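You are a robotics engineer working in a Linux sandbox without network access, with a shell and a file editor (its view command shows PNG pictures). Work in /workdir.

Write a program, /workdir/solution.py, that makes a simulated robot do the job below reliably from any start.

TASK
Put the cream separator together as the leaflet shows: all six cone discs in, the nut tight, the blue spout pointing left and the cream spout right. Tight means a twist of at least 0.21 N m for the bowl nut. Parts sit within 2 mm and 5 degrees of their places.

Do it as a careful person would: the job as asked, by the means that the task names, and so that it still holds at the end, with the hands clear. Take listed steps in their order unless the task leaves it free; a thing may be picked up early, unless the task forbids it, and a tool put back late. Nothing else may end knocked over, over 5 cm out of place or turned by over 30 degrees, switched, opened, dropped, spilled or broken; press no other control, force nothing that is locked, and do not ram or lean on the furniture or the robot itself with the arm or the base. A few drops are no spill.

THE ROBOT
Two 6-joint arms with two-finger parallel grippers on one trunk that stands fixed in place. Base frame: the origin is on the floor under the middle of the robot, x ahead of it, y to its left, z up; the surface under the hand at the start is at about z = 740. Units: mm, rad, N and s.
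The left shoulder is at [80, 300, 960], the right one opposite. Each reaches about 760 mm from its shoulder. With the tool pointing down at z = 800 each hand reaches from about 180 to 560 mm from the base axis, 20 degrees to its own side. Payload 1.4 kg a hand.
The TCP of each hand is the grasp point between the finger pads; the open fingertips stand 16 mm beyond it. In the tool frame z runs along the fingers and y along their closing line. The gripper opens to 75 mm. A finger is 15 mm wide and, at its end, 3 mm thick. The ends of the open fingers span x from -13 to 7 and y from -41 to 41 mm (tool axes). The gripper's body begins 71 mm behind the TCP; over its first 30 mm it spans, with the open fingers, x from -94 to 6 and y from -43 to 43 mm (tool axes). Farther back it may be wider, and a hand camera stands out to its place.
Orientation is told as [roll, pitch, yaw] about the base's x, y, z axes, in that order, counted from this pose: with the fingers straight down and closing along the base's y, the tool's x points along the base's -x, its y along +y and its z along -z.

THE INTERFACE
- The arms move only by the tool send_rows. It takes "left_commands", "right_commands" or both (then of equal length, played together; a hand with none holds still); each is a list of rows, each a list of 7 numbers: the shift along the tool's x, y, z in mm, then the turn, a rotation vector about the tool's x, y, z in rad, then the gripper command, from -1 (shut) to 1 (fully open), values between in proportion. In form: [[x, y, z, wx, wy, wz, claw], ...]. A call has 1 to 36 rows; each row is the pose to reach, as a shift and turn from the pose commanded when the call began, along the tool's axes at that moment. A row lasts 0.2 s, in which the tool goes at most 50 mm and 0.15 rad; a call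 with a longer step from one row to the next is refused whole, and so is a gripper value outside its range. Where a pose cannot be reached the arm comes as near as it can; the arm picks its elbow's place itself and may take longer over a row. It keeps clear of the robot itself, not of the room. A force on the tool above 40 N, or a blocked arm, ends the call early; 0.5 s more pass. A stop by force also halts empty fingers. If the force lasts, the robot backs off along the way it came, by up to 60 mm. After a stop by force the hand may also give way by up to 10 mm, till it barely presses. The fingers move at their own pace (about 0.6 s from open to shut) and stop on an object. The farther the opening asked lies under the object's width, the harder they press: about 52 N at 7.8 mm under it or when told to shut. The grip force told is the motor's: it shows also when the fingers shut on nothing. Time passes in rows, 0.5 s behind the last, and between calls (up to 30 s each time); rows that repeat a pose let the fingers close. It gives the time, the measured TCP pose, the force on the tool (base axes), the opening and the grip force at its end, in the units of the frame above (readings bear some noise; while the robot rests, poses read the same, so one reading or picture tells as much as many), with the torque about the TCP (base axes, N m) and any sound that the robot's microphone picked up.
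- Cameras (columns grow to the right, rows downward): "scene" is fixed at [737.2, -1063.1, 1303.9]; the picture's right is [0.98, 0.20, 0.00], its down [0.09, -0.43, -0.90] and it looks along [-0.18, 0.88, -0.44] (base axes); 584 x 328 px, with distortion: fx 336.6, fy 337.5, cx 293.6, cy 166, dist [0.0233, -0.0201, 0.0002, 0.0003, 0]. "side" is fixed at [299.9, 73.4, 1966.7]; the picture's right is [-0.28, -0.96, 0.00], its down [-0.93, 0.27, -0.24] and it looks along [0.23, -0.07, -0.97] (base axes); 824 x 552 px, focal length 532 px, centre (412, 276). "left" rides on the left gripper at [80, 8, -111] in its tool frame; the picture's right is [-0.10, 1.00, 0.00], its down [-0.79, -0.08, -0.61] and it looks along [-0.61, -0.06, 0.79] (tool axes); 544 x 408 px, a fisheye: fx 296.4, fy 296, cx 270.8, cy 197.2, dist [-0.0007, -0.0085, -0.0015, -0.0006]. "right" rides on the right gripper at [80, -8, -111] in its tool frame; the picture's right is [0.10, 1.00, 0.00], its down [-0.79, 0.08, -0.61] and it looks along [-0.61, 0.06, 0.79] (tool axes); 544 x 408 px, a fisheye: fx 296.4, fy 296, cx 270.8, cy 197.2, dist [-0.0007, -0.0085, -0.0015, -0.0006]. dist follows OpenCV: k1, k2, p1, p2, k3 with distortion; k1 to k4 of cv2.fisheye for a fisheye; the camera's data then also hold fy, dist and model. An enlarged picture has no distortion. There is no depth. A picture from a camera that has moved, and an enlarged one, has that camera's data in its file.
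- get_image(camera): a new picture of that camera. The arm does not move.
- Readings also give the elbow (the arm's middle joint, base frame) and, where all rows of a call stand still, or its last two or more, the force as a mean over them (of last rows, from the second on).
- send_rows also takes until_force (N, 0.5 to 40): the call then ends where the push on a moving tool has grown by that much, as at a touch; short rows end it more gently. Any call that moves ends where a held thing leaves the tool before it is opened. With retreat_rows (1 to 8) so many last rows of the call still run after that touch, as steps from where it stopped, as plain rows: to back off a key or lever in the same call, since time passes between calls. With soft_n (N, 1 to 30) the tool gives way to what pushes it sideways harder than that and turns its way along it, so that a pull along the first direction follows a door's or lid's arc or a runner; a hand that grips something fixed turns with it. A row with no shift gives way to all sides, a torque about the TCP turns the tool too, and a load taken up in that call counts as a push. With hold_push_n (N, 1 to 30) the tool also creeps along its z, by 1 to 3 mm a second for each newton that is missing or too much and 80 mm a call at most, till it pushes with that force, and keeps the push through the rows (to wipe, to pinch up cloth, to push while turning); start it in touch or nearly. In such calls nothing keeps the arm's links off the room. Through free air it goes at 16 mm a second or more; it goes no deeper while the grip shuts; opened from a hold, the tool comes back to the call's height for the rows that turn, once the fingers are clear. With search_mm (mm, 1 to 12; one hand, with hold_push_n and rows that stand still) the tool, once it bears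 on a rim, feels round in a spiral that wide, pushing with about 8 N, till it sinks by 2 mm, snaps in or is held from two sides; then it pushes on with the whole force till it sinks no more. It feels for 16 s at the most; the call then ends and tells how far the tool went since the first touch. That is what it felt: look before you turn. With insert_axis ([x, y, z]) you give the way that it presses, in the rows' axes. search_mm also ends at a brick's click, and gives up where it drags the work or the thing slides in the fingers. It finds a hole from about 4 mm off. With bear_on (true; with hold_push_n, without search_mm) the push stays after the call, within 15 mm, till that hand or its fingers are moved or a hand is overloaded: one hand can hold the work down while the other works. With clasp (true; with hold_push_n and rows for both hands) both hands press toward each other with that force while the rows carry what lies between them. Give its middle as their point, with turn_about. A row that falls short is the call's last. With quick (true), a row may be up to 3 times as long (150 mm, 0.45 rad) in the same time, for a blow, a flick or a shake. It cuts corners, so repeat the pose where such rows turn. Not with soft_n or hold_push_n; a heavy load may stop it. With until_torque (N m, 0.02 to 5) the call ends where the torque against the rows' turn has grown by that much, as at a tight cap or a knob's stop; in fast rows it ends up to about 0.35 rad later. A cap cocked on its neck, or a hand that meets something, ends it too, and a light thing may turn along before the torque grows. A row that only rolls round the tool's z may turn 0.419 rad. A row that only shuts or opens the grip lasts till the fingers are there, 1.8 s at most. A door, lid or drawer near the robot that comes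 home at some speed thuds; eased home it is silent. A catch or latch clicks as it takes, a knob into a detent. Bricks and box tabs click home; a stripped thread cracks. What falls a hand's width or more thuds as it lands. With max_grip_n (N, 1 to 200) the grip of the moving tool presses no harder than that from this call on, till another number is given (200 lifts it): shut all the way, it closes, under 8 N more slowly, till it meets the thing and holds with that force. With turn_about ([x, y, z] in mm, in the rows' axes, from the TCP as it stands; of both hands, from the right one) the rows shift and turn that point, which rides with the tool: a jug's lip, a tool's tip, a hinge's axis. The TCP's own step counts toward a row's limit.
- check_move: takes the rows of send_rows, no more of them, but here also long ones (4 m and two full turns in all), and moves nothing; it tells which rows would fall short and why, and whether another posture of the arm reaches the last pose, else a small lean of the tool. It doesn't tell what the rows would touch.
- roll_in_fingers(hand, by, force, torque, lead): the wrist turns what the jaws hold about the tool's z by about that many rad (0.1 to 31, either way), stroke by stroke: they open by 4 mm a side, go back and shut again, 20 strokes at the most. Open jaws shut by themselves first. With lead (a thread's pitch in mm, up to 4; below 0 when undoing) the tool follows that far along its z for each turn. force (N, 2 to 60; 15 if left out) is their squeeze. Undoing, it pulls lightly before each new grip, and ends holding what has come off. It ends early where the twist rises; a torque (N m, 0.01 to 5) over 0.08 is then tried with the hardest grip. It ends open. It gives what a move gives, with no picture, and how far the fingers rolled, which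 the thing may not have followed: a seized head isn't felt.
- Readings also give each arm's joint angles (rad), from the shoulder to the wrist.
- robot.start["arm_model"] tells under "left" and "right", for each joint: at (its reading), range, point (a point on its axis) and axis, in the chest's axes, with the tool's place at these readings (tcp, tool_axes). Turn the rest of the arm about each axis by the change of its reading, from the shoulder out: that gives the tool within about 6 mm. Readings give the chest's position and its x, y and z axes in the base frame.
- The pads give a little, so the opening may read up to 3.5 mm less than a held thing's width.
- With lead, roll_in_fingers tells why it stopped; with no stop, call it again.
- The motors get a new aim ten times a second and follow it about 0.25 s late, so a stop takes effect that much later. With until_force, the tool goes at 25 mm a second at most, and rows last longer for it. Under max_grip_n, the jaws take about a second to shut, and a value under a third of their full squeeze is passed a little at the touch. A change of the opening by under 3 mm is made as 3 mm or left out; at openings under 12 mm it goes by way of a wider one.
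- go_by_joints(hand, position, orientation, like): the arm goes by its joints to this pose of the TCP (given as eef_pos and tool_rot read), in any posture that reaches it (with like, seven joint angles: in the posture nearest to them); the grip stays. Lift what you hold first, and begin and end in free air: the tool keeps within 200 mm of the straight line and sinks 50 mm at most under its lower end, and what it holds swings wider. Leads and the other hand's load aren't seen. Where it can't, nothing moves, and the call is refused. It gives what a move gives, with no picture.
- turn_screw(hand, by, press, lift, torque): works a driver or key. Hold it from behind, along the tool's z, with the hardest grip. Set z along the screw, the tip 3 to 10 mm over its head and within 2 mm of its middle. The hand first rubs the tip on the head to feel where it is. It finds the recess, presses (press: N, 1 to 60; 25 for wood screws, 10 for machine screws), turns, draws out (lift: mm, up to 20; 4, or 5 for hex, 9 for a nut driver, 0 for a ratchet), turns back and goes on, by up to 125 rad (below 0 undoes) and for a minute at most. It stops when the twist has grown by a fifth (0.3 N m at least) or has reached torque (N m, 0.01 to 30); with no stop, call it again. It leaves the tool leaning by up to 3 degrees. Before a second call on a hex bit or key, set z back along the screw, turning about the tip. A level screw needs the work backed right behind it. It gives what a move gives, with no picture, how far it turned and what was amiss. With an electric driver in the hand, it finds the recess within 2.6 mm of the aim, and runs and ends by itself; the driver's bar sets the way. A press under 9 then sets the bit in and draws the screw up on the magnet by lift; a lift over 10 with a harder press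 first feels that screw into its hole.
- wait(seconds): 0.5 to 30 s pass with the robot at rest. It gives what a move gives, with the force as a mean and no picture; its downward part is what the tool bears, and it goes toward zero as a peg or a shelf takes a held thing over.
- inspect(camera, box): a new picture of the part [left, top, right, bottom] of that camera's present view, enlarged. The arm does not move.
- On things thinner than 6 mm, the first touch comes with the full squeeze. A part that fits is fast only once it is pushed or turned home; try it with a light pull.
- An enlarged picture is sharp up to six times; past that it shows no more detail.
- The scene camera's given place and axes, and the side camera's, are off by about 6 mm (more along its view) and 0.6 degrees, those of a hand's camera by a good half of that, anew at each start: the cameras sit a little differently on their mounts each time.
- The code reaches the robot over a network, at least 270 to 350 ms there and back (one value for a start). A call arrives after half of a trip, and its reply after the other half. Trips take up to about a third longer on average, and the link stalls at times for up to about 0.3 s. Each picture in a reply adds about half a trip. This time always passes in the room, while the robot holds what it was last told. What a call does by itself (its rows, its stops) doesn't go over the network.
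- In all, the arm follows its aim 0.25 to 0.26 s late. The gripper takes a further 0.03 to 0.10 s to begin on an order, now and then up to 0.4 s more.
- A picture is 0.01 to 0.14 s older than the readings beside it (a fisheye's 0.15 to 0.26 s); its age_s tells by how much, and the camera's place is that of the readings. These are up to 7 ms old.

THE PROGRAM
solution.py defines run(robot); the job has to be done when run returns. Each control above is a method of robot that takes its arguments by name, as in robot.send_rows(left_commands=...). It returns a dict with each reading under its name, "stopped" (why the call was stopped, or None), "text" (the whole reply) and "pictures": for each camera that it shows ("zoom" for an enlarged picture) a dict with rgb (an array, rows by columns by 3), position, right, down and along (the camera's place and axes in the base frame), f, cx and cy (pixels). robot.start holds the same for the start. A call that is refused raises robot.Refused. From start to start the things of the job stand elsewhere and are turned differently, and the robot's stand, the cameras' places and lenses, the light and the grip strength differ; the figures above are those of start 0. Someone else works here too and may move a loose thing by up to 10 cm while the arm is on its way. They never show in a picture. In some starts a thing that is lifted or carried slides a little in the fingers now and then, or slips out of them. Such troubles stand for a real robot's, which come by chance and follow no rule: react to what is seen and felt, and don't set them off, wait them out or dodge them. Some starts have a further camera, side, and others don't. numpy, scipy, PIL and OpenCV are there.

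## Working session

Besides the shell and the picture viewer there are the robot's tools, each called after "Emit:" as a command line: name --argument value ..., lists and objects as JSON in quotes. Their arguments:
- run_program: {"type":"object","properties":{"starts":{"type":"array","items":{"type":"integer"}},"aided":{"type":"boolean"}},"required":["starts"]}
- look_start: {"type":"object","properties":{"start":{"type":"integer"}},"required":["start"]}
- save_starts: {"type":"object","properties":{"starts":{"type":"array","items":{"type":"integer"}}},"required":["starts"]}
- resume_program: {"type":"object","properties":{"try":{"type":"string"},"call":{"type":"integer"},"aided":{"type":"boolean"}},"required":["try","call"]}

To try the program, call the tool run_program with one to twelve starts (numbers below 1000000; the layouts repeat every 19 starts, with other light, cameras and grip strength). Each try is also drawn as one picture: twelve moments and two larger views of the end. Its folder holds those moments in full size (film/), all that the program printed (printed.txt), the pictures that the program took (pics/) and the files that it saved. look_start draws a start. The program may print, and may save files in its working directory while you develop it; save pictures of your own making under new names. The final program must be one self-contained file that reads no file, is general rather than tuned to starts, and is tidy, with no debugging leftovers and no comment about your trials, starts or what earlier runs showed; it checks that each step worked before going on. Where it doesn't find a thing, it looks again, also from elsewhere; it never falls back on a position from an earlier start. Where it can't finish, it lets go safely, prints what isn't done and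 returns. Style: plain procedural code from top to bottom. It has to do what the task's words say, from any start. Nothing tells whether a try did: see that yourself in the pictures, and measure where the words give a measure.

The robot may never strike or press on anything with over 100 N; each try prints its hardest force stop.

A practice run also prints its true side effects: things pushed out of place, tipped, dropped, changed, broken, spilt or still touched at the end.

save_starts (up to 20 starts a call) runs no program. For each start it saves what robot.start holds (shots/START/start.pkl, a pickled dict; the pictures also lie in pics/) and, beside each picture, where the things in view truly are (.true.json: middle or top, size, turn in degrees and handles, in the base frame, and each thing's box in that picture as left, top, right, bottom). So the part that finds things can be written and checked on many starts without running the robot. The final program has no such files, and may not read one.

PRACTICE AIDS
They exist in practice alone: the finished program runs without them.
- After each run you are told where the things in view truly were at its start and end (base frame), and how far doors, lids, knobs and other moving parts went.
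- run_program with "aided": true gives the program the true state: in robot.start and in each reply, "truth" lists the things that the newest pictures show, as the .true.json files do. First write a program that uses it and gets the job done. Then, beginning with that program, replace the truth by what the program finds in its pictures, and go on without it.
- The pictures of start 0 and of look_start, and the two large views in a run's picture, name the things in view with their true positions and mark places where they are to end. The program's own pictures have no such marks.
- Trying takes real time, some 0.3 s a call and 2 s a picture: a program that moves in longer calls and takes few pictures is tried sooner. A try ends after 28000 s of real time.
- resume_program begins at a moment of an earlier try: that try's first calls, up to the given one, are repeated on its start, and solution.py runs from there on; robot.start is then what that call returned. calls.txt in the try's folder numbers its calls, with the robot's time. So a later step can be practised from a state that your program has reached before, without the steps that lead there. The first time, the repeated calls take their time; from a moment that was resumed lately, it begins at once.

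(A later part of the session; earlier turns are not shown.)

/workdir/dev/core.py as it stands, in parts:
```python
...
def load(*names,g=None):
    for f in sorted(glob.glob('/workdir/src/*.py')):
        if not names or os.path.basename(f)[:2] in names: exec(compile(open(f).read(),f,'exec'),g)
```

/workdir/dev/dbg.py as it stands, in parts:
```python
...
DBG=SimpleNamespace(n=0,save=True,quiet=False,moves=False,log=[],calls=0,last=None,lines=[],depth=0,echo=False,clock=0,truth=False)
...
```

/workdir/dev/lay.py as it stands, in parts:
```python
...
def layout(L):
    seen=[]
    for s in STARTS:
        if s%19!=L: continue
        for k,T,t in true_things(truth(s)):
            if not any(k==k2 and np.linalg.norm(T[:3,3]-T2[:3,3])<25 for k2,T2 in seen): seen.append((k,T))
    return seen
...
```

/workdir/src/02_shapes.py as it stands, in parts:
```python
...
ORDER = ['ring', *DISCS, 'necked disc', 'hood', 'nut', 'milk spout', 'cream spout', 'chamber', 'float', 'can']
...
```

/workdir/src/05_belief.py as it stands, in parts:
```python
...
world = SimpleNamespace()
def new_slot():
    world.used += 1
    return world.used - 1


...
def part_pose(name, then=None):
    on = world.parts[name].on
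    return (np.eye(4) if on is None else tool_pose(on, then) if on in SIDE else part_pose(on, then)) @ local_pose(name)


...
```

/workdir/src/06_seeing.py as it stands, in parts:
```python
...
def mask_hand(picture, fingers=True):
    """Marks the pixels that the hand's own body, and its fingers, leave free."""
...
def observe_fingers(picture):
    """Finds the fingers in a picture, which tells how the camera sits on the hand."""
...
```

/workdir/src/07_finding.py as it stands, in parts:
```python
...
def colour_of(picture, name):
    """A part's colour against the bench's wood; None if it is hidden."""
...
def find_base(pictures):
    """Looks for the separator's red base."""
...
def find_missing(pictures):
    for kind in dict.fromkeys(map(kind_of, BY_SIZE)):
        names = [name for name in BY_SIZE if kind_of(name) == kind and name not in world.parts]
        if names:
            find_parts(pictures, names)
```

```bash
cd /workdir; cat src/06_seeing.py src/07_finding.py src/08_moving.py
```

```text
# ---------------------------------------------------------------- seeing

def take_picture(hand, box=None):
    """A picture from the hand, taken again if the arm had not yet come to rest."""
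    arm = world.arms[hand]
    if arm.moved:
        arm.plays, arm.moved = arm.plays[-1:] + arm.plays[:-1], False
        reset_slot(arm.plays[0], spread_of(1.2, 1, 0.17, 0.17))
    for _ in range(3):
        if box is None:
            picture = world.robot.get_image(camera=hand)['pictures'][hand]
        else:
            picture = world.robot.inspect(camera=hand, box=[int(v) for v in box])['pictures']['zoom']
        if np.linalg.norm((arm.read @ arm.mount)[:3, 3] - arm.bias - picture['position']) < 1:
            break
        note(world.robot.wait(seconds=0.5))
    return dict(picture, hand=hand, stance=stance(), opening=arm.opening)


def mask_hand(picture, fingers=True):
    """Marks the pixels that the hand's own body, and its fingers, leave free."""
    rows, columns = picture['rgb'].shape[:2]
    free = np.zeros((rows, columns), np.uint8)
    free[2:-2, 2:-2] = 1
    shapes = [np.array([(9, -130, -60), (9, 130, -60), (60, 130, -100), (60, -130, -100)], float)]
    if fingers:
        finger = np.vstack([FINGER_OUTER[::-1], FINGER_INNER, [(-58, 0, -62), (7, 0, -66)]])
        shapes += [(finger + [0, picture['opening'] / 2, 0]) * [1, sign, 1] for sign in (1, -1)]
    for corners in shapes:
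        line = np.vstack([np.linspace(a, b, 12) for a, b in zip(corners, np.roll(corners, -1, 0))])
        pixels = project(picture, carry_points(inverse(lens_pose(picture['hand'])), line))
        cv2.fillPoly(free, [np.round(np.clip(pixels, -20000, 20000)).astype(np.int32)], 0)
    if picture.get('model') == 'fisheye':
        y, x = np.mgrid[:rows, :columns]
        free[np.hypot(x - picture['cx'], y - picture['cy']) > 1.04 * picture['f']] = 0
    margin = 2 * int(2.5 + picture['f'] / 200) + 1
    picture['free'] = cv2.erode(free, np.ones((margin, margin), np.uint8)) > 0
    find_edges(picture)
    return picture


def refine(picture, T, expected, prior, edges):
    """Slides a pose onto the nearest edges: the pose, the information in them, and the share of them that fit."""
    stiffness = np.linalg.inv(prior)
    for half in (5, 4, 3, 3):
        pixels, normals, weights, moves = drawn(picture, T, edges)
        if len(pixels) < 12:
            return T, np.zeros((6, 6)), 0.0
        offsets, clear = edge_offsets(picture, pixels, normals, half)
        across, step = np.einsum('ni,nik->nk', normals, moves), np.zeros(6)
        for _ in range(4):
            trust = weights * clear / (1 + ((offsets - across @ step) / (half / 5)) ** 2)
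            trust *= min(1, 40 / weights.sum()) / 0.35 ** 2
            information = (across * trust[:, None]).T @ across
            step = np.linalg.solve(information + stiffness,
                                   across.T @ (trust * offsets) - stiffness @ difference(T, expected))
        T = nudged(T, step)
    fitting = np.minimum(1, 1.5 * clear) * np.exp(-0.5 * ((offsets - across @ step) / 0.9) ** 2)
    return T, information, fitting @ weights / (weights.sum() + 3)


def match(picture, expected, prior, edges_at):
    """The pose near the expected one (both in the camera's frame) that fits the picture best."""
    root = np.linalg.cholesky(prior)
    pixels, normals, weights, moves = drawn(picture, expected, edges_at(expected, 7))
    if len(pixels) < 10:
        return expected, np.zeros((6, 6)), 0.0
    results = []
    for change in search(picture, pixels, normals, weights, moves @ root):
        T = nudged(expected, root @ change)
        results.append(refine(picture, T, expected, prior, edges_at(T, 3.5)))
    return max(results, key=lambda r: r[2] - 0.004 * np.sum(np.linalg.solve(root, difference(r[0], expected)) ** 2))


def blockers_of(name, picture):
    """The solids of other parts that may stand between the camera and this one."""
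    eye = eye_pose(picture)[:3, 3]
    sight = carry_points(part_pose(name, picture['stance']), [0, 0, HEIGHT[world.parts[name].kind] / 2]) - eye
    found = []
    for other, part in world.parts.items():
        T = part_pose(other, picture['stance'])
        offset = T[:3, 3] - eye
        along = np.clip(offset @ sight / (sight @ sight), 0, 1)
        size = RADIUS[world.parts[name].kind] + RADIUS[part.kind] + HEIGHT[part.kind] + 75 * part.kind.endswith('spout')
        if other != name and np.linalg.norm(offset - along * sight) < size + 20:
            found += solids(part.kind, T)
    return found


def observe(picture, name, need=0.5):
    """The share of a part's outline that shows near its believed place; if that is enough, learns from it."""
    if 'free' not in picture:
        mask_hand(picture)
    hand, then, kind = picture['hand'], picture['stance'], world.parts[name].kind
    expected, shared, prior = linearise(lambda: inverse(eye_pose(picture)) @ part_pose(name, then),
                                        slots_of(name, then) | slots_of(hand, then) | {world.arms[hand].lens})
    sight = np.r_[expected[:3, 3], 0, 0, 0]
    prior = prior + np.diag(np.square([0.1] * 3 + [0.25 * DEG] * 3)) + np.outer(sight, sight) * 0.003 ** 2
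    back = inverse(eye_pose(picture))
    blockers = [(shape, back @ T) for shape, T in blockers_of(name, picture)]

    def edges_at(T, pixels):
        return part_edges(kind, T, np.zeros(3), pixels * np.linalg.norm(T[:3, 3]) / picture['f'], blockers)

    T, information, fit = match(picture, expected, prior, edges_at)
    if fit >= need:
        learn(shared, prior, difference(T, expected), information)
    return fit


def observe_fingers(picture):
    """Finds the fingers in a picture, which tells how the camera sits on the hand."""
    hand, picture = picture['hand'], mask_hand(dict(picture), fingers=False)
    expected, shared, prior = linearise(lambda: inverse(lens_pose(hand)), [world.arms[hand].lens])
    prior = prior + np.diag(np.square([0.15] * 3 + [0.1 * DEG] * 3))
    edges = finger_edges(picture['opening'])
    T, information, fit = match(picture, expected, prior, lambda *_: edges)
    if fit >= 0.45:
        learn(shared, prior, difference(T, expected), information)


def zoom_box(hand, names, margin=12):
    """The square of the hand camera's view that holds these parts."""
    picture = world.robot.start['pictures'][hand]
    back = inverse(tool_pose(hand) @ lens_pose(hand))
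    pixels = [project(picture, carry_points(T, circle(r, z, 12)))
              for name in names for shape, T in solids(kind_of(name), back @ part_pose(name))
              for r, z, weight in SECTION[shape] if weight and (shape != 'base' or z > 100)]
    pixels = np.clip(np.vstack(pixels), 0, [544, 300])
    low, high = pixels.min(0), pixels.max(0)
    half = np.clip((high - low).max() / 2 + margin, 55, 200)
    middle = np.clip((low + high) / 2, half, [544 - half, 408 - half])
    return np.r_[middle - half, middle + half]


# ---------------------------------------------------------------- finding the parts

GRID_STEP, TILE = 5.0, 20
GRID = np.stack(np.meshgrid(np.arange(300, 900, GRID_STEP), np.arange(-800, 700, GRID_STEP), indexing='ij'), -1)
BOARD_TOP, PEG_REST = TABLE + 8, TABLE + 20
ON_BOARD = ['necked disc', *DISCS, 'ring']
BY_SIZE = ['can', 'cream spout', 'milk spout', 'chamber', 'hood', 'float', *ON_BOARD, 'nut']

# Brightness, redness and blueness against the bench's wood, as logarithms.
STEEL, BRASS = (-0.18, -0.09, 0.09), (-0.43, 0.13, -0.54)
COLOUR = {'ring': (-0.95, 0.04, -0.08), 'necked disc': BRASS, 'nut': BRASS, 'milk spout': (-0.42, -0.31, 0.41),
          'cream spout': (0.21, -0.08, -0.02), 'float': (-0.03, 0.36, -0.67)}


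def pixels_of(picture, points):
    """Whole pixels of points in the camera's frame; those outside the view land on its masked border."""
    pixels = project(picture, points) * (points[..., 2:] > 5) + 0.5
    return np.clip(pixels, 0, np.array(picture['free'].shape[::-1]) - 1).astype(np.int32)


def ground_point(picture, pixel, height):
    """Where the line of sight through a pixel of a wide picture meets a level plane."""
    off = (np.array(pixel) - [picture['cx'], picture['cy']]) / picture['f']
    angle, eye = np.linalg.norm(off) + 1e-9, eye_pose(picture)
    sight = eye[:3, :3] @ np.r_[off * np.sin(angle) / angle, np.cos(angle)]
    return eye[:3, 3] + sight * (height - eye[2, 3]) / min(sight[2], -1e-3)


def unclaimed(picture):
    """The pixels that neither the hand nor a known part covers."""
    free, back = np.ones(picture['free'].shape, np.uint8), inverse(eye_pose(picture))
    for name, part in world.parts.items():
        for shape, T in solids(part.kind, back @ part_pose(name, picture['stance'])):
            rings = [carry_points(T, circle(r, z, 16)) for r, z, _ in SECTION[shape]]
            if min(ring[:, 2].min() for ring in rings) > 5:
                for pair in zip(rings, rings[1:]):
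                    outline = np.clip(project(picture, np.vstack(pair)), -5000, 5000).round().astype(np.int32)
                    cv2.fillConvexPoly(free, cv2.convexHull(outline), 0)
    return picture['free'] & (cv2.erode(free, np.ones((7, 7), np.uint8)) > 0)


def outline_scores(picture, free, T, edges, offsets):
    """For a body at T, shifted by each of the offsets: how well its edges show, and the share of them in view."""
    back = inverse(eye_pose(picture))
    points, directions = carry_points(back @ T, edges[0]), edges[1] @ (back @ T)[:3, :3].T
    along = project(picture, points + 0.05 * directions) - project(picture, points)
    direction = np.round(np.arctan2(-along[:, 0], along[:, 1]) * BINS / np.pi).astype(np.int32) % BINS
    x, y = np.moveaxis(pixels_of(picture, (points + (offsets @ back[:3, :3].T)[:, None]).astype(np.float32)), -1, 0)
    nearness = min(1, 450 / np.linalg.norm(carry_points(back, T[:3, 3]))) ** 2
    shown, weights = free[y, x], nearness * edges[2] / (edges[2].sum() + 2)
    return np.array([(edge_level(picture, 2)[1][direction, y + 1, x + 1] * shown) @ weights, shown @ weights])


def scan(pictures, kind, rest):
    """How well the outline of a part in its resting pose shows in the pictures, for each place on the bench."""
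    total = np.zeros((2, *GRID.shape[:2]))
    offsets = np.pad((GRID[:TILE, :TILE] - GRID[:TILE, :TILE].mean((0, 1))).reshape(-1, 2), ((0, 0), (0, 1)))
    for picture in pictures:
        eye, free, found = eye_pose(picture), unclaimed(picture), np.zeros_like(total)
        for i, j in np.ndindex(len(GRID) // TILE, GRID.shape[1] // TILE):
            rows, columns = slice(i * TILE, (i + 1) * TILE), slice(j * TILE, (j + 1) * TILE)
            T = shifted(rest, [*GRID[rows, columns].mean((0, 1)), 0])
            middle = carry_points(inverse(eye), T[:3, 3])
            distance = np.linalg.norm(middle)
            if middle[2] > 0.4 * distance and distance < 850:
                edges = turned_edges(kind, carry_points(inverse(T), eye[:3, 3]), 7 * distance / picture['f'])
                found[:, rows, columns] = outline_scores(picture, free, T, edges, offsets).reshape(2, TILE, TILE)
        total += found + [cv2.dilate(layer, np.ones((3, 3))) for layer in found]
    return total[0] / (total[1] + 0.8)


def colour_of(picture, name):
    """A part's colour against the bench's wood; None if it is hidden."""
    back = inverse(eye_pose(picture))
    T, section = back @ part_pose(name, picture['stance']), SECTION[kind_of(name)]
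    points = np.vstack([circle(r, z, 16) for r, z, _ in (section + np.roll(section, -1, 0)) / 2])
    points = points + 0.004 * (inverse(T)[:3, 3] - points)
    points = carry_points(T, points[~hidden(points, inverse(T)[:3, 3], section)])
    for shape, place in blockers_of(name, picture):
        local = inverse(back @ place)
        points = points[~hidden(carry_points(local, points), local[:3, 3], SECTION[shape])]
    bench = carry_points(back, np.insert(GRID[20:90:4, 40:260:4].reshape(-1, 2), 2, TABLE, 1))
    colours = []
    for x, y in (pixels_of(picture, points).T, pixels_of(picture, bench).T):
        if picture['free'][y, x].sum() < 10:
            return None
        colours.append(np.log(np.median(picture['rgb'][y, x][picture['free'][y, x]], 0) + 3))
    red, green, blue = colours[0] - colours[1]
    return np.array([green, red - green, blue - green])


def has_its_colour(pictures, name):
    colours = [c for c in (colour_of(picture, name) for picture in pictures) if c is not None]
    return bool(colours) and (np.abs(np.median(colours, 0) - COLOUR.get(name, STEEL)) < [0.55, 0.2, 0.3]).all()


def tube_yaw(pictures, name):
    """The way a spout's tube points, judged by its outline in the pictures."""
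    yaws, scores = np.arange(0, 360, 2) * DEG, []
    eyes = [eye_pose(picture)[:3, 3] for picture in pictures]
    for T in part_pose(name) @ pose(axes=spin(2, yaws)):
        sums = np.zeros(2)
        for picture, eye in zip(pictures, eyes):
            points, directions, weights = turned_edges('tube', carry_points(inverse(T @ TUBE), eye), 6)
            weights *= ~hidden(carry_points(TUBE, points), carry_points(inverse(T), eye), SECTION[name])
            sums += outline_scores(picture, picture['free'], T @ TUBE, (points, directions, weights), np.zeros((1, 3)))[:, 0]
        scores.append(sums[0] / (sums[1] + 0.5))
    return yaws[np.argmax(scores)]


def borne_out(pictures, name):
    """Whether a part shows clearly at its believed place; if not, it is forgotten and nothing is learnt."""
    kept = world.mean.copy(), world.cov.copy()
    place = part_pose(name)[:3, 3]
    nearest = sorted(pictures, key=lambda picture: np.linalg.norm(eye_pose(picture)[:3, 3] - place))
    fits = sorted(observe(picture, name) for picture in nearest)
    if fits[-1] > 0.56 and fits[-2] > 0.45:
        return True
    world.mean, world.cov = kept
    del world.parts[name]
    return False


def find_base(pictures):
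    """Looks for the separator's red base."""
    patches = []
    for picture in pictures:
        red, green, blue = np.moveaxis(cv2.blur(picture['rgb'], (3, 3)) + 3.0, -1, 0)
        mask = picture['free'] & (red > 1.9 * green) & (blue > 0.62 * green)
        _, _, sizes, middles = cv2.connectedComponentsWithStats(mask.astype(np.uint8))
        for size, middle in zip(sizes[1:, 4], middles[1:]):
            place = ground_point(picture, middle, TABLE + 45)
            if size > 250 and 350 < place[0] < 900 and abs(place[1]) < 500:
                patches.append((size, *place[:2]))
    places = np.array(sorted(patches, reverse=True)).reshape(-1, 3)[:, 1:]
    for place in [np.median(places[:5], 0), *places[:4]] if len(places) else []:
        believe('base', None, pose([*place, TABLE]), spread_of(30, 0.5, 0.2))
        if borne_out(pictures, 'base'):
            return True
    return False


def find_parts(pictures, names):
    """Looks all over the bench for these parts, which are of one kind."""
    kind, names = kind_of(names[0]), list(names)
    for height in (PEG_REST, TABLE, BOARD_TOP) if names[0] in ON_BOARD else (TABLE, BOARD_TOP):
        scores = scan(pictures, kind, pose([0, 0, height]))
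        for name, part in world.parts.items():
            scores[np.linalg.norm(GRID - part_pose(name)[:2, 3], axis=2) < RADIUS[kind] + RADIUS[part.kind] - 25] = 0
        for _ in range(len(names) + 5):
            best = np.unravel_index(np.argmax(scores), scores.shape)
            if scores[best] < 0.08:
                break
            scores[np.linalg.norm(GRID - GRID[best], axis=2) < 0.5 * RADIUS[kind] + 10] = 0
            name, T = names[0], pose([*GRID[best], height])
            believe(name, None, T, spread_of(4, 0.5, 0.3))
            if not has_its_colour(pictures, name):
                del world.parts[name]
                continue
            if kind.endswith('spout'):
                believe(name, None, T @ pose(axes=spin(2, tube_yaw(pictures, name))), spread_of(4, 0.5, 0.3, 3))
            if borne_out(pictures, name):
                names.pop(0)
                if not names:
                    return


def find_missing(pictures):
    for kind in dict.fromkeys(map(kind_of, BY_SIZE)):
        names = [name for name in BY_SIZE if kind_of(name) == kind and name not in world.parts]
        if names:
            find_parts(pictures, names)


# ---------------------------------------------------------------- moving

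DEAD_BAND = np.array([0.15, 0.38, 0.29, 0.28, 0.22, 0.21]) * DEG
STIFFNESS = np.array([80, 80, 80, 10, 10, 10]) * 1000.0
WEIGHT = {'ring': 0, 'disc': 0.15, 'necked disc': 0.3, 'hood': 1.8, 'nut': 0.3, 'milk spout': 1.3, 'cream spout': 1.1,
          'chamber': 1.2, 'float': 0.2, 'can': 2.0}


def held_by(hand):
    return next((name for name, part in world.parts.items() if part.on == hand), None)


def send(hand, aims, opening=None, **options):
    """Sends the poses to aim at in one call, and keeps track of the last one."""
    arm = world.arms[hand]
    if opening is not None:
        arm.grip = float(np.clip(opening / 37.5 - 1, -1, 1))
    steps = [inverse(arm.aim) @ T for T in aims]
    rows = [[*map(float, T[:3, 3]), *map(float, turn_vector(T[:3, :3])), arm.grip] for T in steps]
    reply = note(world.robot.send_rows(**{hand + '_commands': rows}, **options))
    arm.aim, arm.moved = arm.read if reply['stopped'] else aims[-1], True
    return reply


def anchor(hand):
    """Tells the arm, in free air, to be where it is, so that its aim is known exactly."""
    arm = world.arms[hand]
    arm.aim, arm.sag, arm.moved = arm.read, np.zeros(6), True
    angles = Rotation.from_matrix(arm.aim[:3, :3] @ DOWN).as_euler('xyz')
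    note(world.robot.go_by_joints(hand=hand, position=arm.aim[:3, 3].tolist(), orientation=angles.tolist()))


def between(start, end, step, swing=0.11):
    change = difference(end, start)
    count = int(np.ceil(max(np.linalg.norm(change[:3]) / step, np.linalg.norm(change[3:]) / swing, 1e-6)))
    return [nudged(start, change * k / count) for k in range(1, count + 1)]


def strain(joints, point, force):
    """How far ahead of the joints their aims must lie for a point of the tool to exert this force."""
    here = carry_points(forward(joints), point)
    return np.array([(carry_points(forward(joints + 1e-4 * e), point) - here) @ force / 1e-4 for e in np.eye(6)]) / STIFFNESS


def follow(hand, path, forces=None, opening=None, **options):
    """Takes the tool through true poses, one to a row, leading each joint by its friction and its load."""
    arm, name, aims = world.arms[hand], held_by(hand), []
    point = carry_points(local_pose(name), [0, 0, HEIGHT[world.parts[name].kind] / 2]) if name else np.zeros(3)
    lift = np.array([0, 0, WEIGHT[world.parts[name].kind] if name else 0])
    reached = arm.joints
    for k, T in enumerate(path):
        joints = joints_for(hand, T)[0]
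        led = joints + DEAD_BAND * np.clip((joints - reached) / (0.08 * DEG), -1, 1)
        reached = np.clip(reached, led - DEAD_BAND, led + DEAD_BAND)
        led += arm.sag + strain(joints, point, lift if forces is None else lift + forces[k])
        aims += between(aims[-1] if aims else arm.aim, shifted(forward(led), shoulder(hand)), 48, 0.145)
    for first in range(0, len(aims), 32):
        piece = aims[first:first + 32]
        if send(hand, piece + piece[-1:] * (4 if first + 32 >= len(aims) else 0), opening, **options)['stopped']:
            return False
    return True


def eased(start, end, step):
    """The poses from start to end, one to a row, with a gentle start and a gentle stop."""
    change = difference(end, start)
    length = max(np.linalg.norm(change[:3]) / step, np.linalg.norm(change[3:]) / 0.13)
    t = np.linspace(0, 1, int(1.9 * length) + 5)[1:]
    return [nudged(start, change * share) for share in t ** 3 * (10 - 15 * t + 6 * t * t)]


def move(hand, *stops, step=44, free=True, **options):
    """Takes the tool through true poses along straight lines."""
    arm, path = world.arms[hand], [tool_pose(hand)]
    for stop in stops:
        path += eased(path[-1], stop, step)
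    done = follow(hand, path[1:], **options)
    if done and free:
        arm.sag = np.clip(arm.sag + 0.25 * (joints_for(hand, stops[-1])[0] - arm.joints), -2 * DEG, 2 * DEG)
    return done


def settle(hand, T, within=1.2, tries=3):
    for _ in range(tries):
        error = difference(T, tool_pose(hand))
        if np.linalg.norm(error[:3] * [1, 1, 0.6]) < within and np.linalg.norm(error[3:]) < 0.7 * DEG:
            break
        move(hand, T, step=10)


def set_grip(hand, opening, force=200):
    arm = world.arms[hand]
    send(hand, [arm.aim] * (6 if force < 200 else 3), opening, max_grip_n=force)
    return arm.opening
```

```bash
cd /workdir; cat dev/dbg.py dev/lay.py dev/det3.py dev/mk.sh dev/core.py dev/sub.py; cat src/00*.py 2>/dev/null
```

```text
# ---- development aids (never part of the final program)
import pickle, time, functools
NAME={'sealing ring':'ring','cone disc':'disc','bowl hood':'hood','bowl nut':'nut','float chamber':'chamber','milk can':'can'}
DBG=SimpleNamespace(n=0,save=True,quiet=False,moves=False,log=[],calls=0,last=None,lines=[],depth=0,echo=False,clock=0,truth=False)
np.set_printoptions(suppress=True,precision=1,linewidth=170)
def say(*a):
    line=' '.join(str(x) for x in a); DBG.lines.append('[%d] '%DBG.calls+'  '*DBG.depth+line)
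    if DBG.echo: print(DBG.lines[-1])
    else: open('trace.txt','a').write(DBG.lines[-1]+'\n')
def true_things(tr):
    out=[]
    for t in tr:
        k=NAME.get(t['name'],t['name'])
        if k not in SECTION: continue
        y=t['yaw']*DEG; c=np.array(t['centre'][:2])
        if k.endswith('spout'): c=c-37*np.array([np.cos(y),np.sin(y)])
        out.append([k,pose([*c,t['foot_top_z'][0]],spin(2,y)),t])
    return out
_match=match
def match(picture,expected,prior,edges_at):
    r=_match(picture,expected,prior,edges_at); DBG.match=(r[0],expected,edges_at); return r
_observe=observe
def observe(picture,name,need=0.5):
    fit=_observe(picture,name,need); T,E,edges_at=DBG.match
    if DBG.quiet: return fit
    DBG.n+=1; W=eye_pose(picture)@T
    say('see#%d'%DBG.n,picture['hand'][0],'z' if picture.get('model') is None else 'w',name,'fit %.2f'%fit,'OK' if fit>=need else 'NO','at',W[:3,3],'axis',W[:2,2]/DEG,*(['yaw %.1f'%(yaw_of(W)/DEG)] if 'spout' in name else []),'inno',difference(T,E)[:3])
    if DBG.save:
        im=(255*(picture['rgb']/255.)**0.7).astype(np.uint8)
        for u in drawn(picture,T,edges_at(T,5))[0]: cv2.circle(im,(int(u[0]*8),int(u[1]*8)),6,(0,255,0) if fit>=need else (255,0,0),-1,cv2.LINE_AA,3)
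        im=np.ascontiguousarray(im[::-1,::-1]); cv2.putText(im,'%d %s %.2f'%(DBG.n,name,fit),(4,16),0,0.55,(255,255,0),1)
        cv2.imwrite('see_%03d.jpg'%DBG.n,im[...,::-1],[1,80])
    return fit
def tell(hand,what=''):
    a=world.arms[hand]; T=tool_pose(hand)
    say(what,hand[0],'tcp',T[:3,3],'open %.1f'%a.opening,'F',a.force,'M',np.round(a.torque*100))
def truth_now(*kinds):
    r=world.robot.get_image(camera='side' if 'side' in world.robot.start['pictures'] else 'scene')
    for k,T,t in true_things(r.get('truth',[])):
        if k in kinds: say('TRUE',k,T[:3,3],'top',t['foot_top_z'][1],'tilt',t['tilt'],'yaw',t['yaw'])
def snap(tag,cam='scene',X=None,half=25):
    p=world.robot.start['pictures'][cam]; c=project(p,carry_points(inverse(camera_pose(p)),np.array(X,float)))
    im=world.robot.inspect(camera=cam,box=[int(c[0]-half),int(c[1]-half),int(c[0]+half),int(c[1]+half)])['pictures']['zoom']['rgb']
    cv2.imwrite('snap_%s.jpg'%tag,(255*(im/255.)**0.7).astype(np.uint8)[...,::-1])
def checkpoint(tag):
    d={k:v for k,v in vars(world).items() if k!='robot'}; d['_start']=world.robot.start; d['_calls']=DBG.calls
    d['_start']={k:v for k,v in d['_start'].items() if k!='pictures'}|{'pictures':{c:{k:v for k,v in p.items() if k!='rgb'} for c,p in d['_start']['pictures'].items()}}
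    pickle.dump(d,open('world_%03d.pkl'%DBG.calls,'wb')); say('CHECKPOINT',tag)
class Counted:
    def __init__(s,robot,start=None): s.r=robot; s.start=start or robot.start; s.Refused=robot.Refused
    def __getattr__(s,k):
        f=getattr(s.r,k)
        def g(**kw):
            DBG.calls+=1; r=f(**kw); DBG.last=r; DBG.clock=r.get('clock',DBG.clock)
            if r.get('stopped'): say('STOPPED',r['stopped'])
            if r.get('sound'): say('SOUND',r['sound'])
            if k=='wait': say('wait')
            return r
        return g
def restore(robot,path):
    d=pickle.load(open(path,'rb')); DBG.calls=d.pop('_calls'); st=d.pop('_start'); vars(world).update(d); world.robot=Counted(robot,st)
    if 'left_eef_pos' in robot.start: note(robot.start)
def short(x):
    if isinstance(x,SimpleNamespace): return '{'+' '.join('%s=%s'%(k,'%.0f'%(v/DEG) if k in('tilt','heading','slant') else short(v)) for k,v in vars(x).items())+'}'
    if isinstance(x,np.ndarray): return '<%s y%.0f>'%(x[:3,3].round(),yaw_of(x)/DEG) if x.shape==(4,4) else str(x) if x.size<8 else '..'
    if isinstance(x,(float,np.floating)): return '%.1f'%x
    if isinstance(x,(list,tuple)): return '('+','.join(short(v) for v in x[:4])+')'
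    if isinstance(x,dict): return '..'
    return getattr(x,'__name__',None) or str(x)
def traced(name,quiet=False,after=None,before=None):
    if name not in globals(): return
    f=globals()[name]
    def g(*a,**k):
        if before: before(*a,**k)
        say('>',name,*map(short,a)); DBG.depth+=1; q=DBG.quiet; DBG.quiet=q or quiet
        try: r=f(*a,**k)
        finally: DBG.depth-=1; DBG.quiet=q
        if r is not None: say('<',name,short(r))
        if after: after(r,*a,**k)
        return r
    globals()[name]=g
def watched(name,after):
    if name not in globals(): return
    f=globals()[name]
    def g(*a,**k):
        r=f(*a,**k); after(r,*a,**k); return r
    globals()[name]=g
from core import *; load('01','02',g=globals())
exec(open('/workdir/dev/dbg.py').read())
from base import truth, STARTS
def layout(L):
    seen=[]
    for s in STARTS:
        if s%19!=L: continue
        for k,T,t in true_things(truth(s)):
            if not any(k==k2 and np.linalg.norm(T[:3,3]-T2[:3,3])<25 for k2,T2 in seen): seen.append((k,T))
    return seen
def board(L):
    for s in STARTS:
        if s%19==L:
            for t in truth(s):
                if t['name']=='peg board': return t
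if __name__=='__main__':
    for L in range(19):
        seen=layout(L); r=lambda T:'%d/%d'%(np.hypot(T[0,3]-60,T[1,3]-300),np.hypot(T[0,3]-60,T[1,3]+300))
        print(L,len(seen),' '.join('%s(%d,%d%s)%s'%(k[:5],T[0,3],T[1,3],',y%d'%(yaw_of(T)/DEG) if 'spout' in k else '',r(T)) for k,T in sorted(seen,key=lambda a:a[0]) if k!='disc'))
        print('      discs',' '.join(r(T) for k,T in seen if k=='disc'))
    print({t['name'] for s in STARTS for t in truth(s)})
from core import *; load('01','02','03','04','05','06','07',g=globals())
exec(open('/workdir/dev/dbg.py').read())
from lay import layout
DBG.save=False; DBG.quiet=True; DBG.echo=True
np.set_printoptions(precision=1)
_b=borne_out
def borne_out(p,n):
    r=_b(p,n); DBG.rej+=[n]*(not r); return r
for d in sorted(glob.glob('/workdir/runs/02[56]_start*'))[int(sys.argv[1])::2]:
    s=int(d.split('start')[1]); W,pics=pickle.load(open(d+'/survey.pkl','rb')); vars(world).update(W); t0=time.time(); true=layout(s%19); DBG.rej=[]
    SLOTS=56; world.slots={n:new_slot() for n in ['base',*ORDER]}
    for p in pics[:3]+pics[5:6]: observe_fingers(p)
    for p in pics: mask_hand(p)
    ok=find_base(pics); find_missing(pics); err={}
    for n in world.parts:
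        if n!='base':
            P=part_pose(n); T=min([T for k,T in true if k==kind_of(n)],key=lambda T:np.linalg.norm(T[:3,3]-P[:3,3])); err[n]=np.linalg.norm(T[:3,3]-P[:3,3])+('spout' in n)*abs(wrap(yaw_of(P)-yaw_of(T)))/DEG
    w=max(err,key=err.get)
    print(s,ok,'missing',[n for n in ORDER if n not in world.parts],'worst',w,'%.1f'%err[w],'rejected',DBG.rej,'time',round(time.time()-t0),*[world.mean[a.offsets]/DEG for a in world.arms.values()],flush=True)
    pickle.dump({k:v for k,v in vars(world).items()},open('/workdir/tmp/found%d.pkl'%(s%19),'wb'))
#!/bin/bash
cd /workdir
cat src/[0-9]*.py dev/dbg.py "$@" > solution.py
import glob,pickle,sys,os,json,time
def load(*names,g=None):
    for f in sorted(glob.glob('/workdir/src/*.py')):
        if not names or os.path.basename(f)[:2] in names: exec(compile(open(f).read(),f,'exec'),g)
def sub(path,*pairs):
    path='/workdir/'+path; s=open(path).read()
    for a,b in pairs:
        if isinstance(a,tuple): i=s.index(a[0]); a=s[i:s.index(a[1],i+1)] if a[1] else s[i:]
        assert s.count(a)==1,(path,s.count(a),a)
        s=s.replace(a,b)
    open(path,'w').write(s)
```

```bash
cd /workdir/dev; sed -i "1s/.*/from core import *; load('01','02','03','04','05','06','07','08',g=globals())/" lay.py; export OMP_NUM_THREADS=1; (python det3.py 0 > ../tmp/d0.txt 2>&1 &) ; python det3.py 1 > ../tmp/d1.txt 2>&1; sleep 20; cat ../tmp/d0.txt ../tmp/d1.txt
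```

```text
19 True missing [] worst can 6.6 rejected [] time 15 [ 0.   0.6 -0.9 -1.3  0.2  3.7] [ 0.6  0.4 -0.9  1.3  2.8  1.9]
21 True missing ['ring'] worst disc 5 88.7 rejected ['hood'] time 18 [-0.2  0.5 -0.7  2.3 -1.2 -1.8] [-0.2  0.4 -1.   2.  -0.6  1.9]
23 True missing [] worst milk spout 7.6 rejected [] time 15 [ 0.2  0.7 -1.1  1.6 -0.5 -2.1] [-0.6  0.4 -1.3 -0.8 -1.5 -0. ]
25 True missing ['ring'] worst disc 6 88.9 rejected [] time 17 [-0.2  0.6 -0.2 -2.3 -0.7 -1.2] [ 0.1  0.2 -0.8  1.1  1.   0.3]
27 True missing [] worst float 5.3 rejected [] time 16 [ 0.8  0.7 -0.6  3.1  1.5  0.6] [-0.2  0.1 -0.3  0.9 -0.7  0.2]
29 True missing ['ring'] worst disc 2 86.7 rejected [] time 17 [ 0.8  0.2 -0.8  3.8  1.9 -0.7] [-0.6  0.7 -1.4 -0.1 -0.   2.5]
31 True missing [] worst chamber 7.0 rejected [] time 15 [-0.3  0.2  0.1 -1.2 -0.5 -1. ] [ 0.1  0.6 -1.4 -1.8  0.7 -3.8]
33 True missing [] worst can 4.9 rejected [] time 16 [-0.1  0.3 -0.8  2.1  0.3  0.2] [-0.4 -0.1 -0.2  3.5 -2.4 -1.2]
35 True missing [] worst can 5.9 rejected [] time 16 [-0.1  0.4 -0.6  0.9 -0.9 -0.8] [ 0.6  0.4 -1.  -0.3  2.   3.4]
37 True missing [] worst milk spout 10.2 rejected [] time 16 [-0.2  0.4 -0.7 -3.4 -0.1 -1.4] [ 0.9  0.3 -0.3  3.5  2.2 -1.8]
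20 True missing [] worst milk spout 7.1 rejected [] time 16 [ 0.6  0.4 -0.6  2.5  1.5  0.5] [ 0.5  0.4 -0.6  4.   2.8  3.8]
22 True missing [] worst can 6.9 rejected [] time 16 [ 0.1  0.8 -0.9  3.1 -1.2 -2.7] [ 0.2  0.2  0.2 -2.5 -2.3  0.8]
24 True missing [] worst can 5.2 rejected [] time 15 [-0.3  0.4 -0.6  6.9  0.8 -1. ] [ 0.5  0.4 -0.4  2.7  1.1 -2.6]
26 True missing ['ring'] worst disc 5 88.9 rejected [] time 17 [ 0.3  0.3 -0.4 -3.2 -0.8  3.7] [ 0.4  0.  -0.5 -2.2  0.5  6.3]
28 True missing [] worst can 5.9 rejected [] time 16 [-0.4  0.3 -0.3 -2.3 -1.8  1.5] [ 0.   0.6 -1.1  0.2  0.7  2.8]
30 True missing ['ring'] worst disc 6 89.7 rejected ['ring'] time 17 [ 0.3  0.6 -0.6 -1.6 -0.7 -1.6] [ 0.2  0.2 -0.7  1.   0.6  1. ]
32 True missing ['ring'] worst disc 4 88.5 rejected ['ring'] time 17 [-0.   0.5 -0.8  1.5 -0.5 -2.1] [-0.1  0.4 -0.3  1.2  0.9 -1.8]
34 True missing [] worst can 5.6 rejected [] time 16 [ 1.   0.9 -1.   2.1  2.9 -0.2] [ 0.1  0.6 -1.2  3.8 -0.2  2.7]
36 True missing ['ring'] worst disc 6 89.1 rejected ['ring'] time 18 [ 0.6  0.5 -0.7 -0.4  0.9 -0.8] [-0.1  0.4 -0.7  4.5 -0.2  2.6]
```

```bash
cd /workdir/dev; cat x0.py x3.py x6.py x8.py s2.py
```

```text
def begin(robot,base,hands=('right',)):
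    start_belief(Counted(robot)); seed_truth(robot,base); DBG.save=False
    for h in hands:
        p=dict(robot.start['pictures'][h]); p.update(hand=h,stance=stance(),opening=75); observe_fingers(p); anchor(h)
        for tilt,hd,y in ((20,-25,280),(35,-15,280)):
            move(h,pose([340,y*SIDE[h],1030],tool_axes(tilt*DEG,hd*DEG*SIDE[h])))
            p=take_picture(h); observe_fingers(p); DBG.quiet=True
            print([n for n in ['base','can','cream spout','milk spout','chamber','hood','float','disc 1','disc 3','disc 5'] if observe(p,n)]); DBG.quiet=False
        print(h,world.mean[world.arms[h].offsets]/DEG,world.mean[world.arms[h].lens][:3])
    DBG.save=True
def grasp_pose(P,tilt,heading,height,side=0,pad=(1,0,10)):
    R=tool_axes(tilt,heading); return pose(P[:3,3]+spin(2,heading)@[0,side,height]-R@pad,R)
def up(T,z): return shifted(T,[0,0,z])
def hold(h,name,spread=(1.5,1.5,3)):
    believe(name,world.parts[name].kind,h,inverse(tool_pose(h))@part_pose(name),spread_of(*spread))
def look(h,*names,wide=False,need=0.4):
    p=take_picture(h,None if wide else zoom_box(h,names)); return [observe(p,n,need) for n in names]
def pick(h,name,tilt,heading,height,side=0,pad=(1,0,10),opening=75,force=15,clear=45,near=14,rise=35):
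    G=lambda:grasp_pose(part_pose(name),tilt*DEG,heading*DEG,height,side,pad)
    T=tool_pose(h); z=max(T[2,3],G()[2,3]+90)
    move(h,up(T,z-T[2,3]),up(G(),z-G()[2,3]),up(G(),clear),opening=opening); look(h,name,wide=True)
    move(h,up(G(),near),step=20); look(h,name)
    move(h,G(),step=10); settle(h,G()); tell(h,'at grasp '+name)
    set_grip(h,0,force); tell(h,'gripped'); hold(h,name)
    move(h,up(tool_pose(h),rise),step=10); tell(h,'lifted'); look(h,name); truth_now(h,world.parts[name].kind)
def tool_for(h,name,place,heading=None,tilt=None):
    """tool pose that puts the held part upright at place"""
    L=local_pose(name); ax=L[:3,2]; t=np.arccos(-ax[2]) if tilt is None else tilt*DEG
    R=tool_axes(t,heading*DEG)
    if tilt is None: a=R@ax; R=turn(np.cross(a,[0,0,1]))@R
    return pose(np.array(place)-R@L[:3,3],R)
def axis(z): return carry_points(part_pose('base'),[0,0,z])
def foot(name): return part_pose(name)[2,3]-axis(0)[2]
def hover(h,name,heading,z,tilt=None):
    G=lambda:tool_for(h,name,axis(z),heading,tilt)
    T=tool_pose(h); move(h,up(T,G()[2,3]+15-T[2,3]),up(G(),15),G(),step=30)
    look(h,'base',name); settle(h,G()); tell(h,'hover'); truth_now(h,world.parts[name].kind); print('   believed',part_pose(name)[:3,3],axis(0))
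def lower(h,name,heading,z,tilt=None,step=6,**kw):
    DBG.tag='lower'; move(h,tool_for(h,name,axis(z),heading,tilt),step=step,free=False,**kw); tell(h,'lowered to %.0f is %.1f %s'%(z,foot(name),part_pose(name)[:2,3]-axis(foot(name))[:2])); DBG.tag='free'
def wiggle(h,name,heading,side,push,n=10,tilt=None):
    T=tool_for(h,name,axis(foot(name)),heading,tilt)
    F=[[side*np.cos(k*2.83),side*np.sin(k*2.83),-push] for k in range(n) for _ in range(2)]+[[0,0,-push]]*2
    follow(h,[T]*len(F),np.array(F)); tell(h,'wiggled %.1f %.1f is %.1f %s'%(side,push,foot(name),part_pose(name)[:2,3]-axis(foot(name))[:2]))
def seat(h,name,heading,z,tol=3,tilt=None):
    for side,push in ((1.5,1.5),(2.5,2),(3.5,3),(0,0)):
        lower(h,name,heading,z,tilt)
        if foot(name)<z+tol or not side: return
        wiggle(h,name,heading,side,push,tilt=tilt)
def release(h,name,opening,z,rise=40):
    a=world.arms[h]; a.sag=np.zeros(6); send(h,[a.read]*2); P=part_pose(name)
    set_grip(h,opening); believe(name,world.parts[name].kind,'base',pose([0,0,z],spin(2,yaw_of(P))),spread_of(1,3,2,3)); truth_now(h,world.parts[name].kind)
    move(h,up(tool_pose(h),rise),step=15); look(h,name)
def run(robot):
    begin(robot,(595,0),('left','right')); h='left'; B=[592,2,880]
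    move('right',pose([300,-380,1000],tool_axes(20*DEG,-15*DEG)))
    DBG.quiet=True
    pick(h,'ring',43,44,2,side=-33.8,pad=(2,0,11.5),opening=18,force=10,near=16)
    hover(h,'ring',-29,200); lower(h,'ring',-29,120); release(h,'ring',12,108); move(h,up(tool_pose(h),70))
    for i,(name,hd) in enumerate((('disc 3',-15),('disc 2',0),('disc 1',10),('disc 6',-5),('disc 5',5),('disc 4',15),('necked disc',-12))):
        z=114+4*i
        if name.startswith('disc'): pick(h,name,43,hd,0.7)
        else: pick(h,name,43,hd,30,pad=(0,0,6),opening=45,near=25)
        hover(h,name,-29,192); seat(h,name,-29,z+6,5)
        release(h,name,75 if name.startswith('disc') else 45,z); move(h,up(tool_pose(h),70))
    DBG.quiet=False; DBG.moves=True; checkpoint('discs')
    pick(h,'hood',43,-34,61,pad=(0,0,8),opening=55,near=25,force=30)
    hover(h,'hood',-29,195); checkpoint('hoodhover')
    lower(h,'hood',-29,150); seat(h,'hood',-29,110,5)
    release(h,'hood',55,112); snap('hood','side',B,30)
    move(h,up(tool_pose(h),30),pose([330,380,1000],tool_axes(20*DEG,10*DEG))); h='right'
    pick(h,'nut',40,33,8,pad=(1,0,10),opening=50,force=20,near=18)
    hover(h,'nut',29,197); checkpoint('nuthover')
    seat(h,'nut',29,181); truth_now(h,'nut'); checkpoint('nut')
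    look(h,'hood','nut'); print(DBG.last['text'])
def can_reach(h,T,slack=12):
    j,s=joints_for(h,T); return s>slack and (j>JOINT_LOW+0.06).all() and (j<JOINT_HIGH-0.06).all()
def nut_pose(z,heading,tilt=75*DEG):
    R=tool_axes(tilt,heading); pad=np.array([0,0,6.]); low=-(R@([6.7,0,15]-pad))[2]
    return pose(axis(z+3.5+low)-R@pad,R)
def run(robot):
    restore(robot,'/workdir/runs/019_start5/world_nut.pkl',5); h='right'; a=world.arms[h]; DBG.quiet=False
    release(h,'nut',55,188,rise=25)
    d=axis(0)-shoulder(h); h0=np.arctan2(d[1],d[0])
    ok=[x for x in np.arange(-90,91,2)*DEG if can_reach(h,nut_pose(185,h0+x))]; hi,lo=h0+max(ok),h0+min(ok); print('range',hi/DEG,lo/DEG)
    z=188
    move(h,up(nut_pose(z,h0),25),nut_pose(z,h0),step=20); look(h,'hood','nut'); now=h0
    for k in range(14):
        move(h,*[nut_pose(z,x) for x in np.linspace(now,hi,int((hi-now)/0.105)+2)[1:]],opening=50); settle(h,nut_pose(z,hi))
        set_grip(h,0,20); tell(h,'gripped')
        hs=np.linspace(hi,lo,int((hi-lo)/0.1)+2)
        done=follow(h,[nut_pose(z-2.4*(hi-x)/2/np.pi,x) for x in hs[1:]],until_torque=0.3); now=lo
        tell(h,'stroke %d'%k); T=tool_pose(h); now=np.arctan2(T[1,2],T[0,2]); print('   heading',now/DEG,'err',difference(T,nut_pose(z,now))*[1,1,1,57,57,57]); truth_now(h,'nut','hood')
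        z-=2.4*(hi-now)/2/np.pi
        if not done: print(DBG.last['text'][:100]); checkpoint('tight'); break
        send(h,[a.read]*2); set_grip(h,50)
        if k%4==3: look(h,'hood','nut')
def wallpick(h,name,tilt,heading,height,side,force=200,pad=(0,0,6),opening=16):
    pick(h,name,tilt,heading,height,side=side,pad=pad,opening=opening,force=force,near=30,rise=50)
    print('   lean %.1f'%(lean_of(part_pose(name))/DEG),'grip',DBG.last.get(h+'_gripper_force'))
def run(robot):
    st=pickle.load(open('/workdir/shots/5/start.pkl','rb')); start_belief(Counted(robot,st)); DBG.save=False
    for h in SIDE:
        p=dict(st['pictures'][h]); p.update(hand=h,stance=stance(),opening=75); observe_fingers(p)
    note(robot.start)
    for k,T,t in true_things(world.robot.get_image(camera='side')['truth']):
        if k in ('milk spout','cream spout','can','chamber','float'): believe(k,k,None,T,spread_of(1,0.5,0.3,1)); print(k,T[:3,3],yaw_of(T)/DEG)
    believe('base','base',None,pose([595,0,TABLE]),spread_of(2,0.5,0.2)); believe('hood','hood','base',pose([0,0,109.5]),spread_of(.5,1,.5)); believe('nut','nut','base',pose([0,0,176.5]),spread_of(.5,1,.5))
    world.arms['right'].grip=.33
    for h in ('right','left'):
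        anchor(h)
        if h=='right': move(h,up(tool_pose(h),60),pose([480,-200,1020],tool_axes(45*DEG,10*DEG)))
        for tilt,hd,y in ((20,-25,280),(35,-15,280)):
            move(h,pose([340,y*SIDE[h],1030],tool_axes(tilt*DEG,hd*DEG*SIDE[h])))
            p=take_picture(h); DBG.quiet=True
            print([n for n in ['base','can','cream spout','milk spout','chamber','hood','float'] if observe(p,n)]); DBG.quiet=False
        print(h,world.mean[world.arms[h].offsets]/DEG,world.mean[world.arms[h].seat][:3])
    DBG.save=True; DBG.moves=True; checkpoint('start')
    h='left'
    # milk spout: yaw 121 -> 90
    wallpick(h,'milk spout',50,8,35,-60)
    hd=8+90-yaw_of(part_pose('milk spout'))/DEG; print('place heading',hd)
    hover(h,'milk spout',hd,205); checkpoint('milkhover'); snap('milkhover','side',[595,0,950],50)
    lower(h,'milk spout',hd,150,step=10); look(h,'base','milk spout'); seat(h,'milk spout',hd,98,5); release(h,'milk spout',16,100); move(h,up(tool_pose(h),70),pose([330,380,1000],tool_axes(20*DEG,10*DEG)))
    checkpoint('milk'); h='right'
    wallpick(h,'cream spout',50,45,35,60)
    hd=45-90-yaw_of(part_pose('cream spout'))/DEG; print('place heading',hd)
    hover(h,'cream spout',hd,205); snap('creamhover','side',[595,0,950],50)
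    lower(h,'cream spout',hd,160,step=10); look(h,'milk spout','cream spout'); seat(h,'cream spout',hd,134,5); release(h,'cream spout',16,136); move(h,up(tool_pose(h),50))
    checkpoint('cream')
def run(robot):
    start_belief(Counted(robot)); h='left'; a=world.arms[h]; anchor(h); np.set_printoptions(precision=2)
    for x,y,z,tilt,hd in ((350,330,1030,12,15),(340,230,1030,18,-35),(560,200,950,46,-12),(560,200,920,46,-12)):
        move(h,pose([x,y*SIDE[h],z],tool_axes(tilt*DEG,hd*DEG*SIDE[h]))); R=a.read; print('moved',DBG.last['clock'],DBG.last['left_joint angles'])
        for k in range(2):
            p=world.robot.get_image(camera=h)['pictures'][h]; print('   pic',difference(camera_pose(p)@inverse(a.mount),R)*[1,1,1,57,57,57])
        for k in range(3):
            note(world.robot.wait(seconds=0.5)); print('   wait',difference(a.read,R)*[1,1,1,57,57,57],DBG.last['left_joint angles'])
```

```bash
cd /workdir/dev; cat > det4.py <<'E'
from core import *; load('01','02','03','04','05','06','07',g=globals())
exec(open('/workdir/dev/dbg.py').read())
from lay import layout
DBG.save=False; DBG.quiet=True; DBG.echo=True
np.set_printoptions(precision=2)
_o=observe
def observe(p,n,need=0.5):
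    f=_o(p,n,need); DBG.f.append(round(float(f),2)); return f
_b=borne_out
def borne_out(p,n):
    DBG.f=[]; P=part_pose(n)[:3,3]; c=np.median([c for c in (colour_of(q,n) for q in p) if c is not None],0) if n!='base' else 0; r=_b(p,n)
    if n in ON_BOARD:
        k,T=min(true,key=lambda a:np.linalg.norm(a[1][:2,3]-P[:2])); print(n,P,r,DBG.f,c,'is',k,T[:3,3])
    return r
s=int(sys.argv[1]); d=glob.glob('/workdir/runs/02[56]_start%d'%s)[0]
W,pics=pickle.load(open(d+'/survey.pkl','rb')); vars(world).update(W); true=layout(s%19); DBG.f=[]
SLOTS=56; world.slots={n:new_slot() for n in ['base',*ORDER]}
for p in pics[:3]+pics[5:6]: observe_fingers(p)
for p in pics: mask_hand(p)
ok=find_base(pics); find_missing(pics)
E
export OMP_NUM_THREADS=1; python det4.py 21 > ../tmp/d0.txt & python det4.py 30 > ../tmp/d1.txt; wait; cat ../tmp/d0.txt ../tmp/d1.txt
```

```text
necked disc [525.  80. 760.] True [0.74, 0.74, 0.72, 0.76, 0.74, 0.0, 0.73, 0.73] [-0.28  0.13 -0.51] is necked disc [525.  81. 760.]
disc 1 [435.  85. 760.] True [0.86, 0.8, 0.82, 0.82, 0.79, 0.71, 0.78, 0.77] [-0.16 -0.11  0.12] is disc [435.  85. 760.]
disc 2 [535. 345. 760.] True [0.84, 0.84, 0.77, 0.78, 0.0, 0.71, 0.0, 0.73] [-0.14 -0.12  0.11] is disc [536. 345. 760.]
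disc 3 [440. 175. 760.] True [0.87, 0.83, 0.75, 0.71, 0.0, 0.72, 0.72, 0.0] [-0.08 -0.12  0.14] is disc [439. 173. 760.]
disc 4 [530. 170. 760.] True [0.0, 0.84, 0.82, 0.78, 0.0, 0.0, 0.73, 0.0] [-0.03 -0.12  0.1 ] is disc [529. 169. 760.]
disc 5 [445. 350. 760.] True [0.59, 0.64, 0.68, 0.7, 0.0, 0.56, 0.0, 0.64] [-0.27  0.03 -0.09] is ring [446. 349. 760.]
disc 6 [530. 260. 760.] True [0.85, 0.8, 0.81, 0.78, 0.0, 0.66, 0.0, 0.7] [-0.07 -0.13  0.14] is disc [532. 257. 760.]
necked disc [495.  75. 760.] True [0.74, 0.8, 0.71, 0.65, 0.69, 0.0, 0.72, 0.69] [-0.35  0.12 -0.55] is necked disc [496.  72. 760.]
disc 1 [405.  80. 760.] True [0.82, 0.78, 0.72, 0.0, 0.76, 0.79, 0.72, 0.76] [-0.16 -0.1   0.11] is disc [406.  80. 760.]
disc 2 [415. 170. 760.] True [0.83, 0.76, 0.74, 0.69, 0.0, 0.74, 0.71, 0.0] [-0.08 -0.15  0.12] is disc [413. 168. 760.]
disc 3 [510. 250. 760.] True [0.79, 0.82, 0.74, 0.74, 0.0, 0.72, 0.72, 0.0] [-0.05 -0.1   0.16] is disc [510. 248. 760.]
disc 4 [505. 160. 760.] True [0.79, 0.83, 0.83, 0.75, 0.0, 0.78, 0.71, 0.0] [ 0.   -0.13  0.12] is disc [503. 160. 760.]
disc 5 [420. 255. 760.] True [0.76, 0.0, 0.71, 0.72, 0.0, 0.7, 0.73, 0.0] [-0.09 -0.11  0.13] is disc [421. 255. 760.]
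disc 6 [430. 345. 760.] True [0.56, 0.0, 0.61, 0.67, 0.0, 0.6, 0.0, 0.0] [-0.25  0.03 -0.09] is ring [428. 343. 760.]
ring [685. -75. 760.] False [0.0, 0.0, 0.0, 0.0, 0.0, 0.43, 0.44, 0.41] [-0.64  0.04 -0.07] is hood [751. -44. 740.]
```

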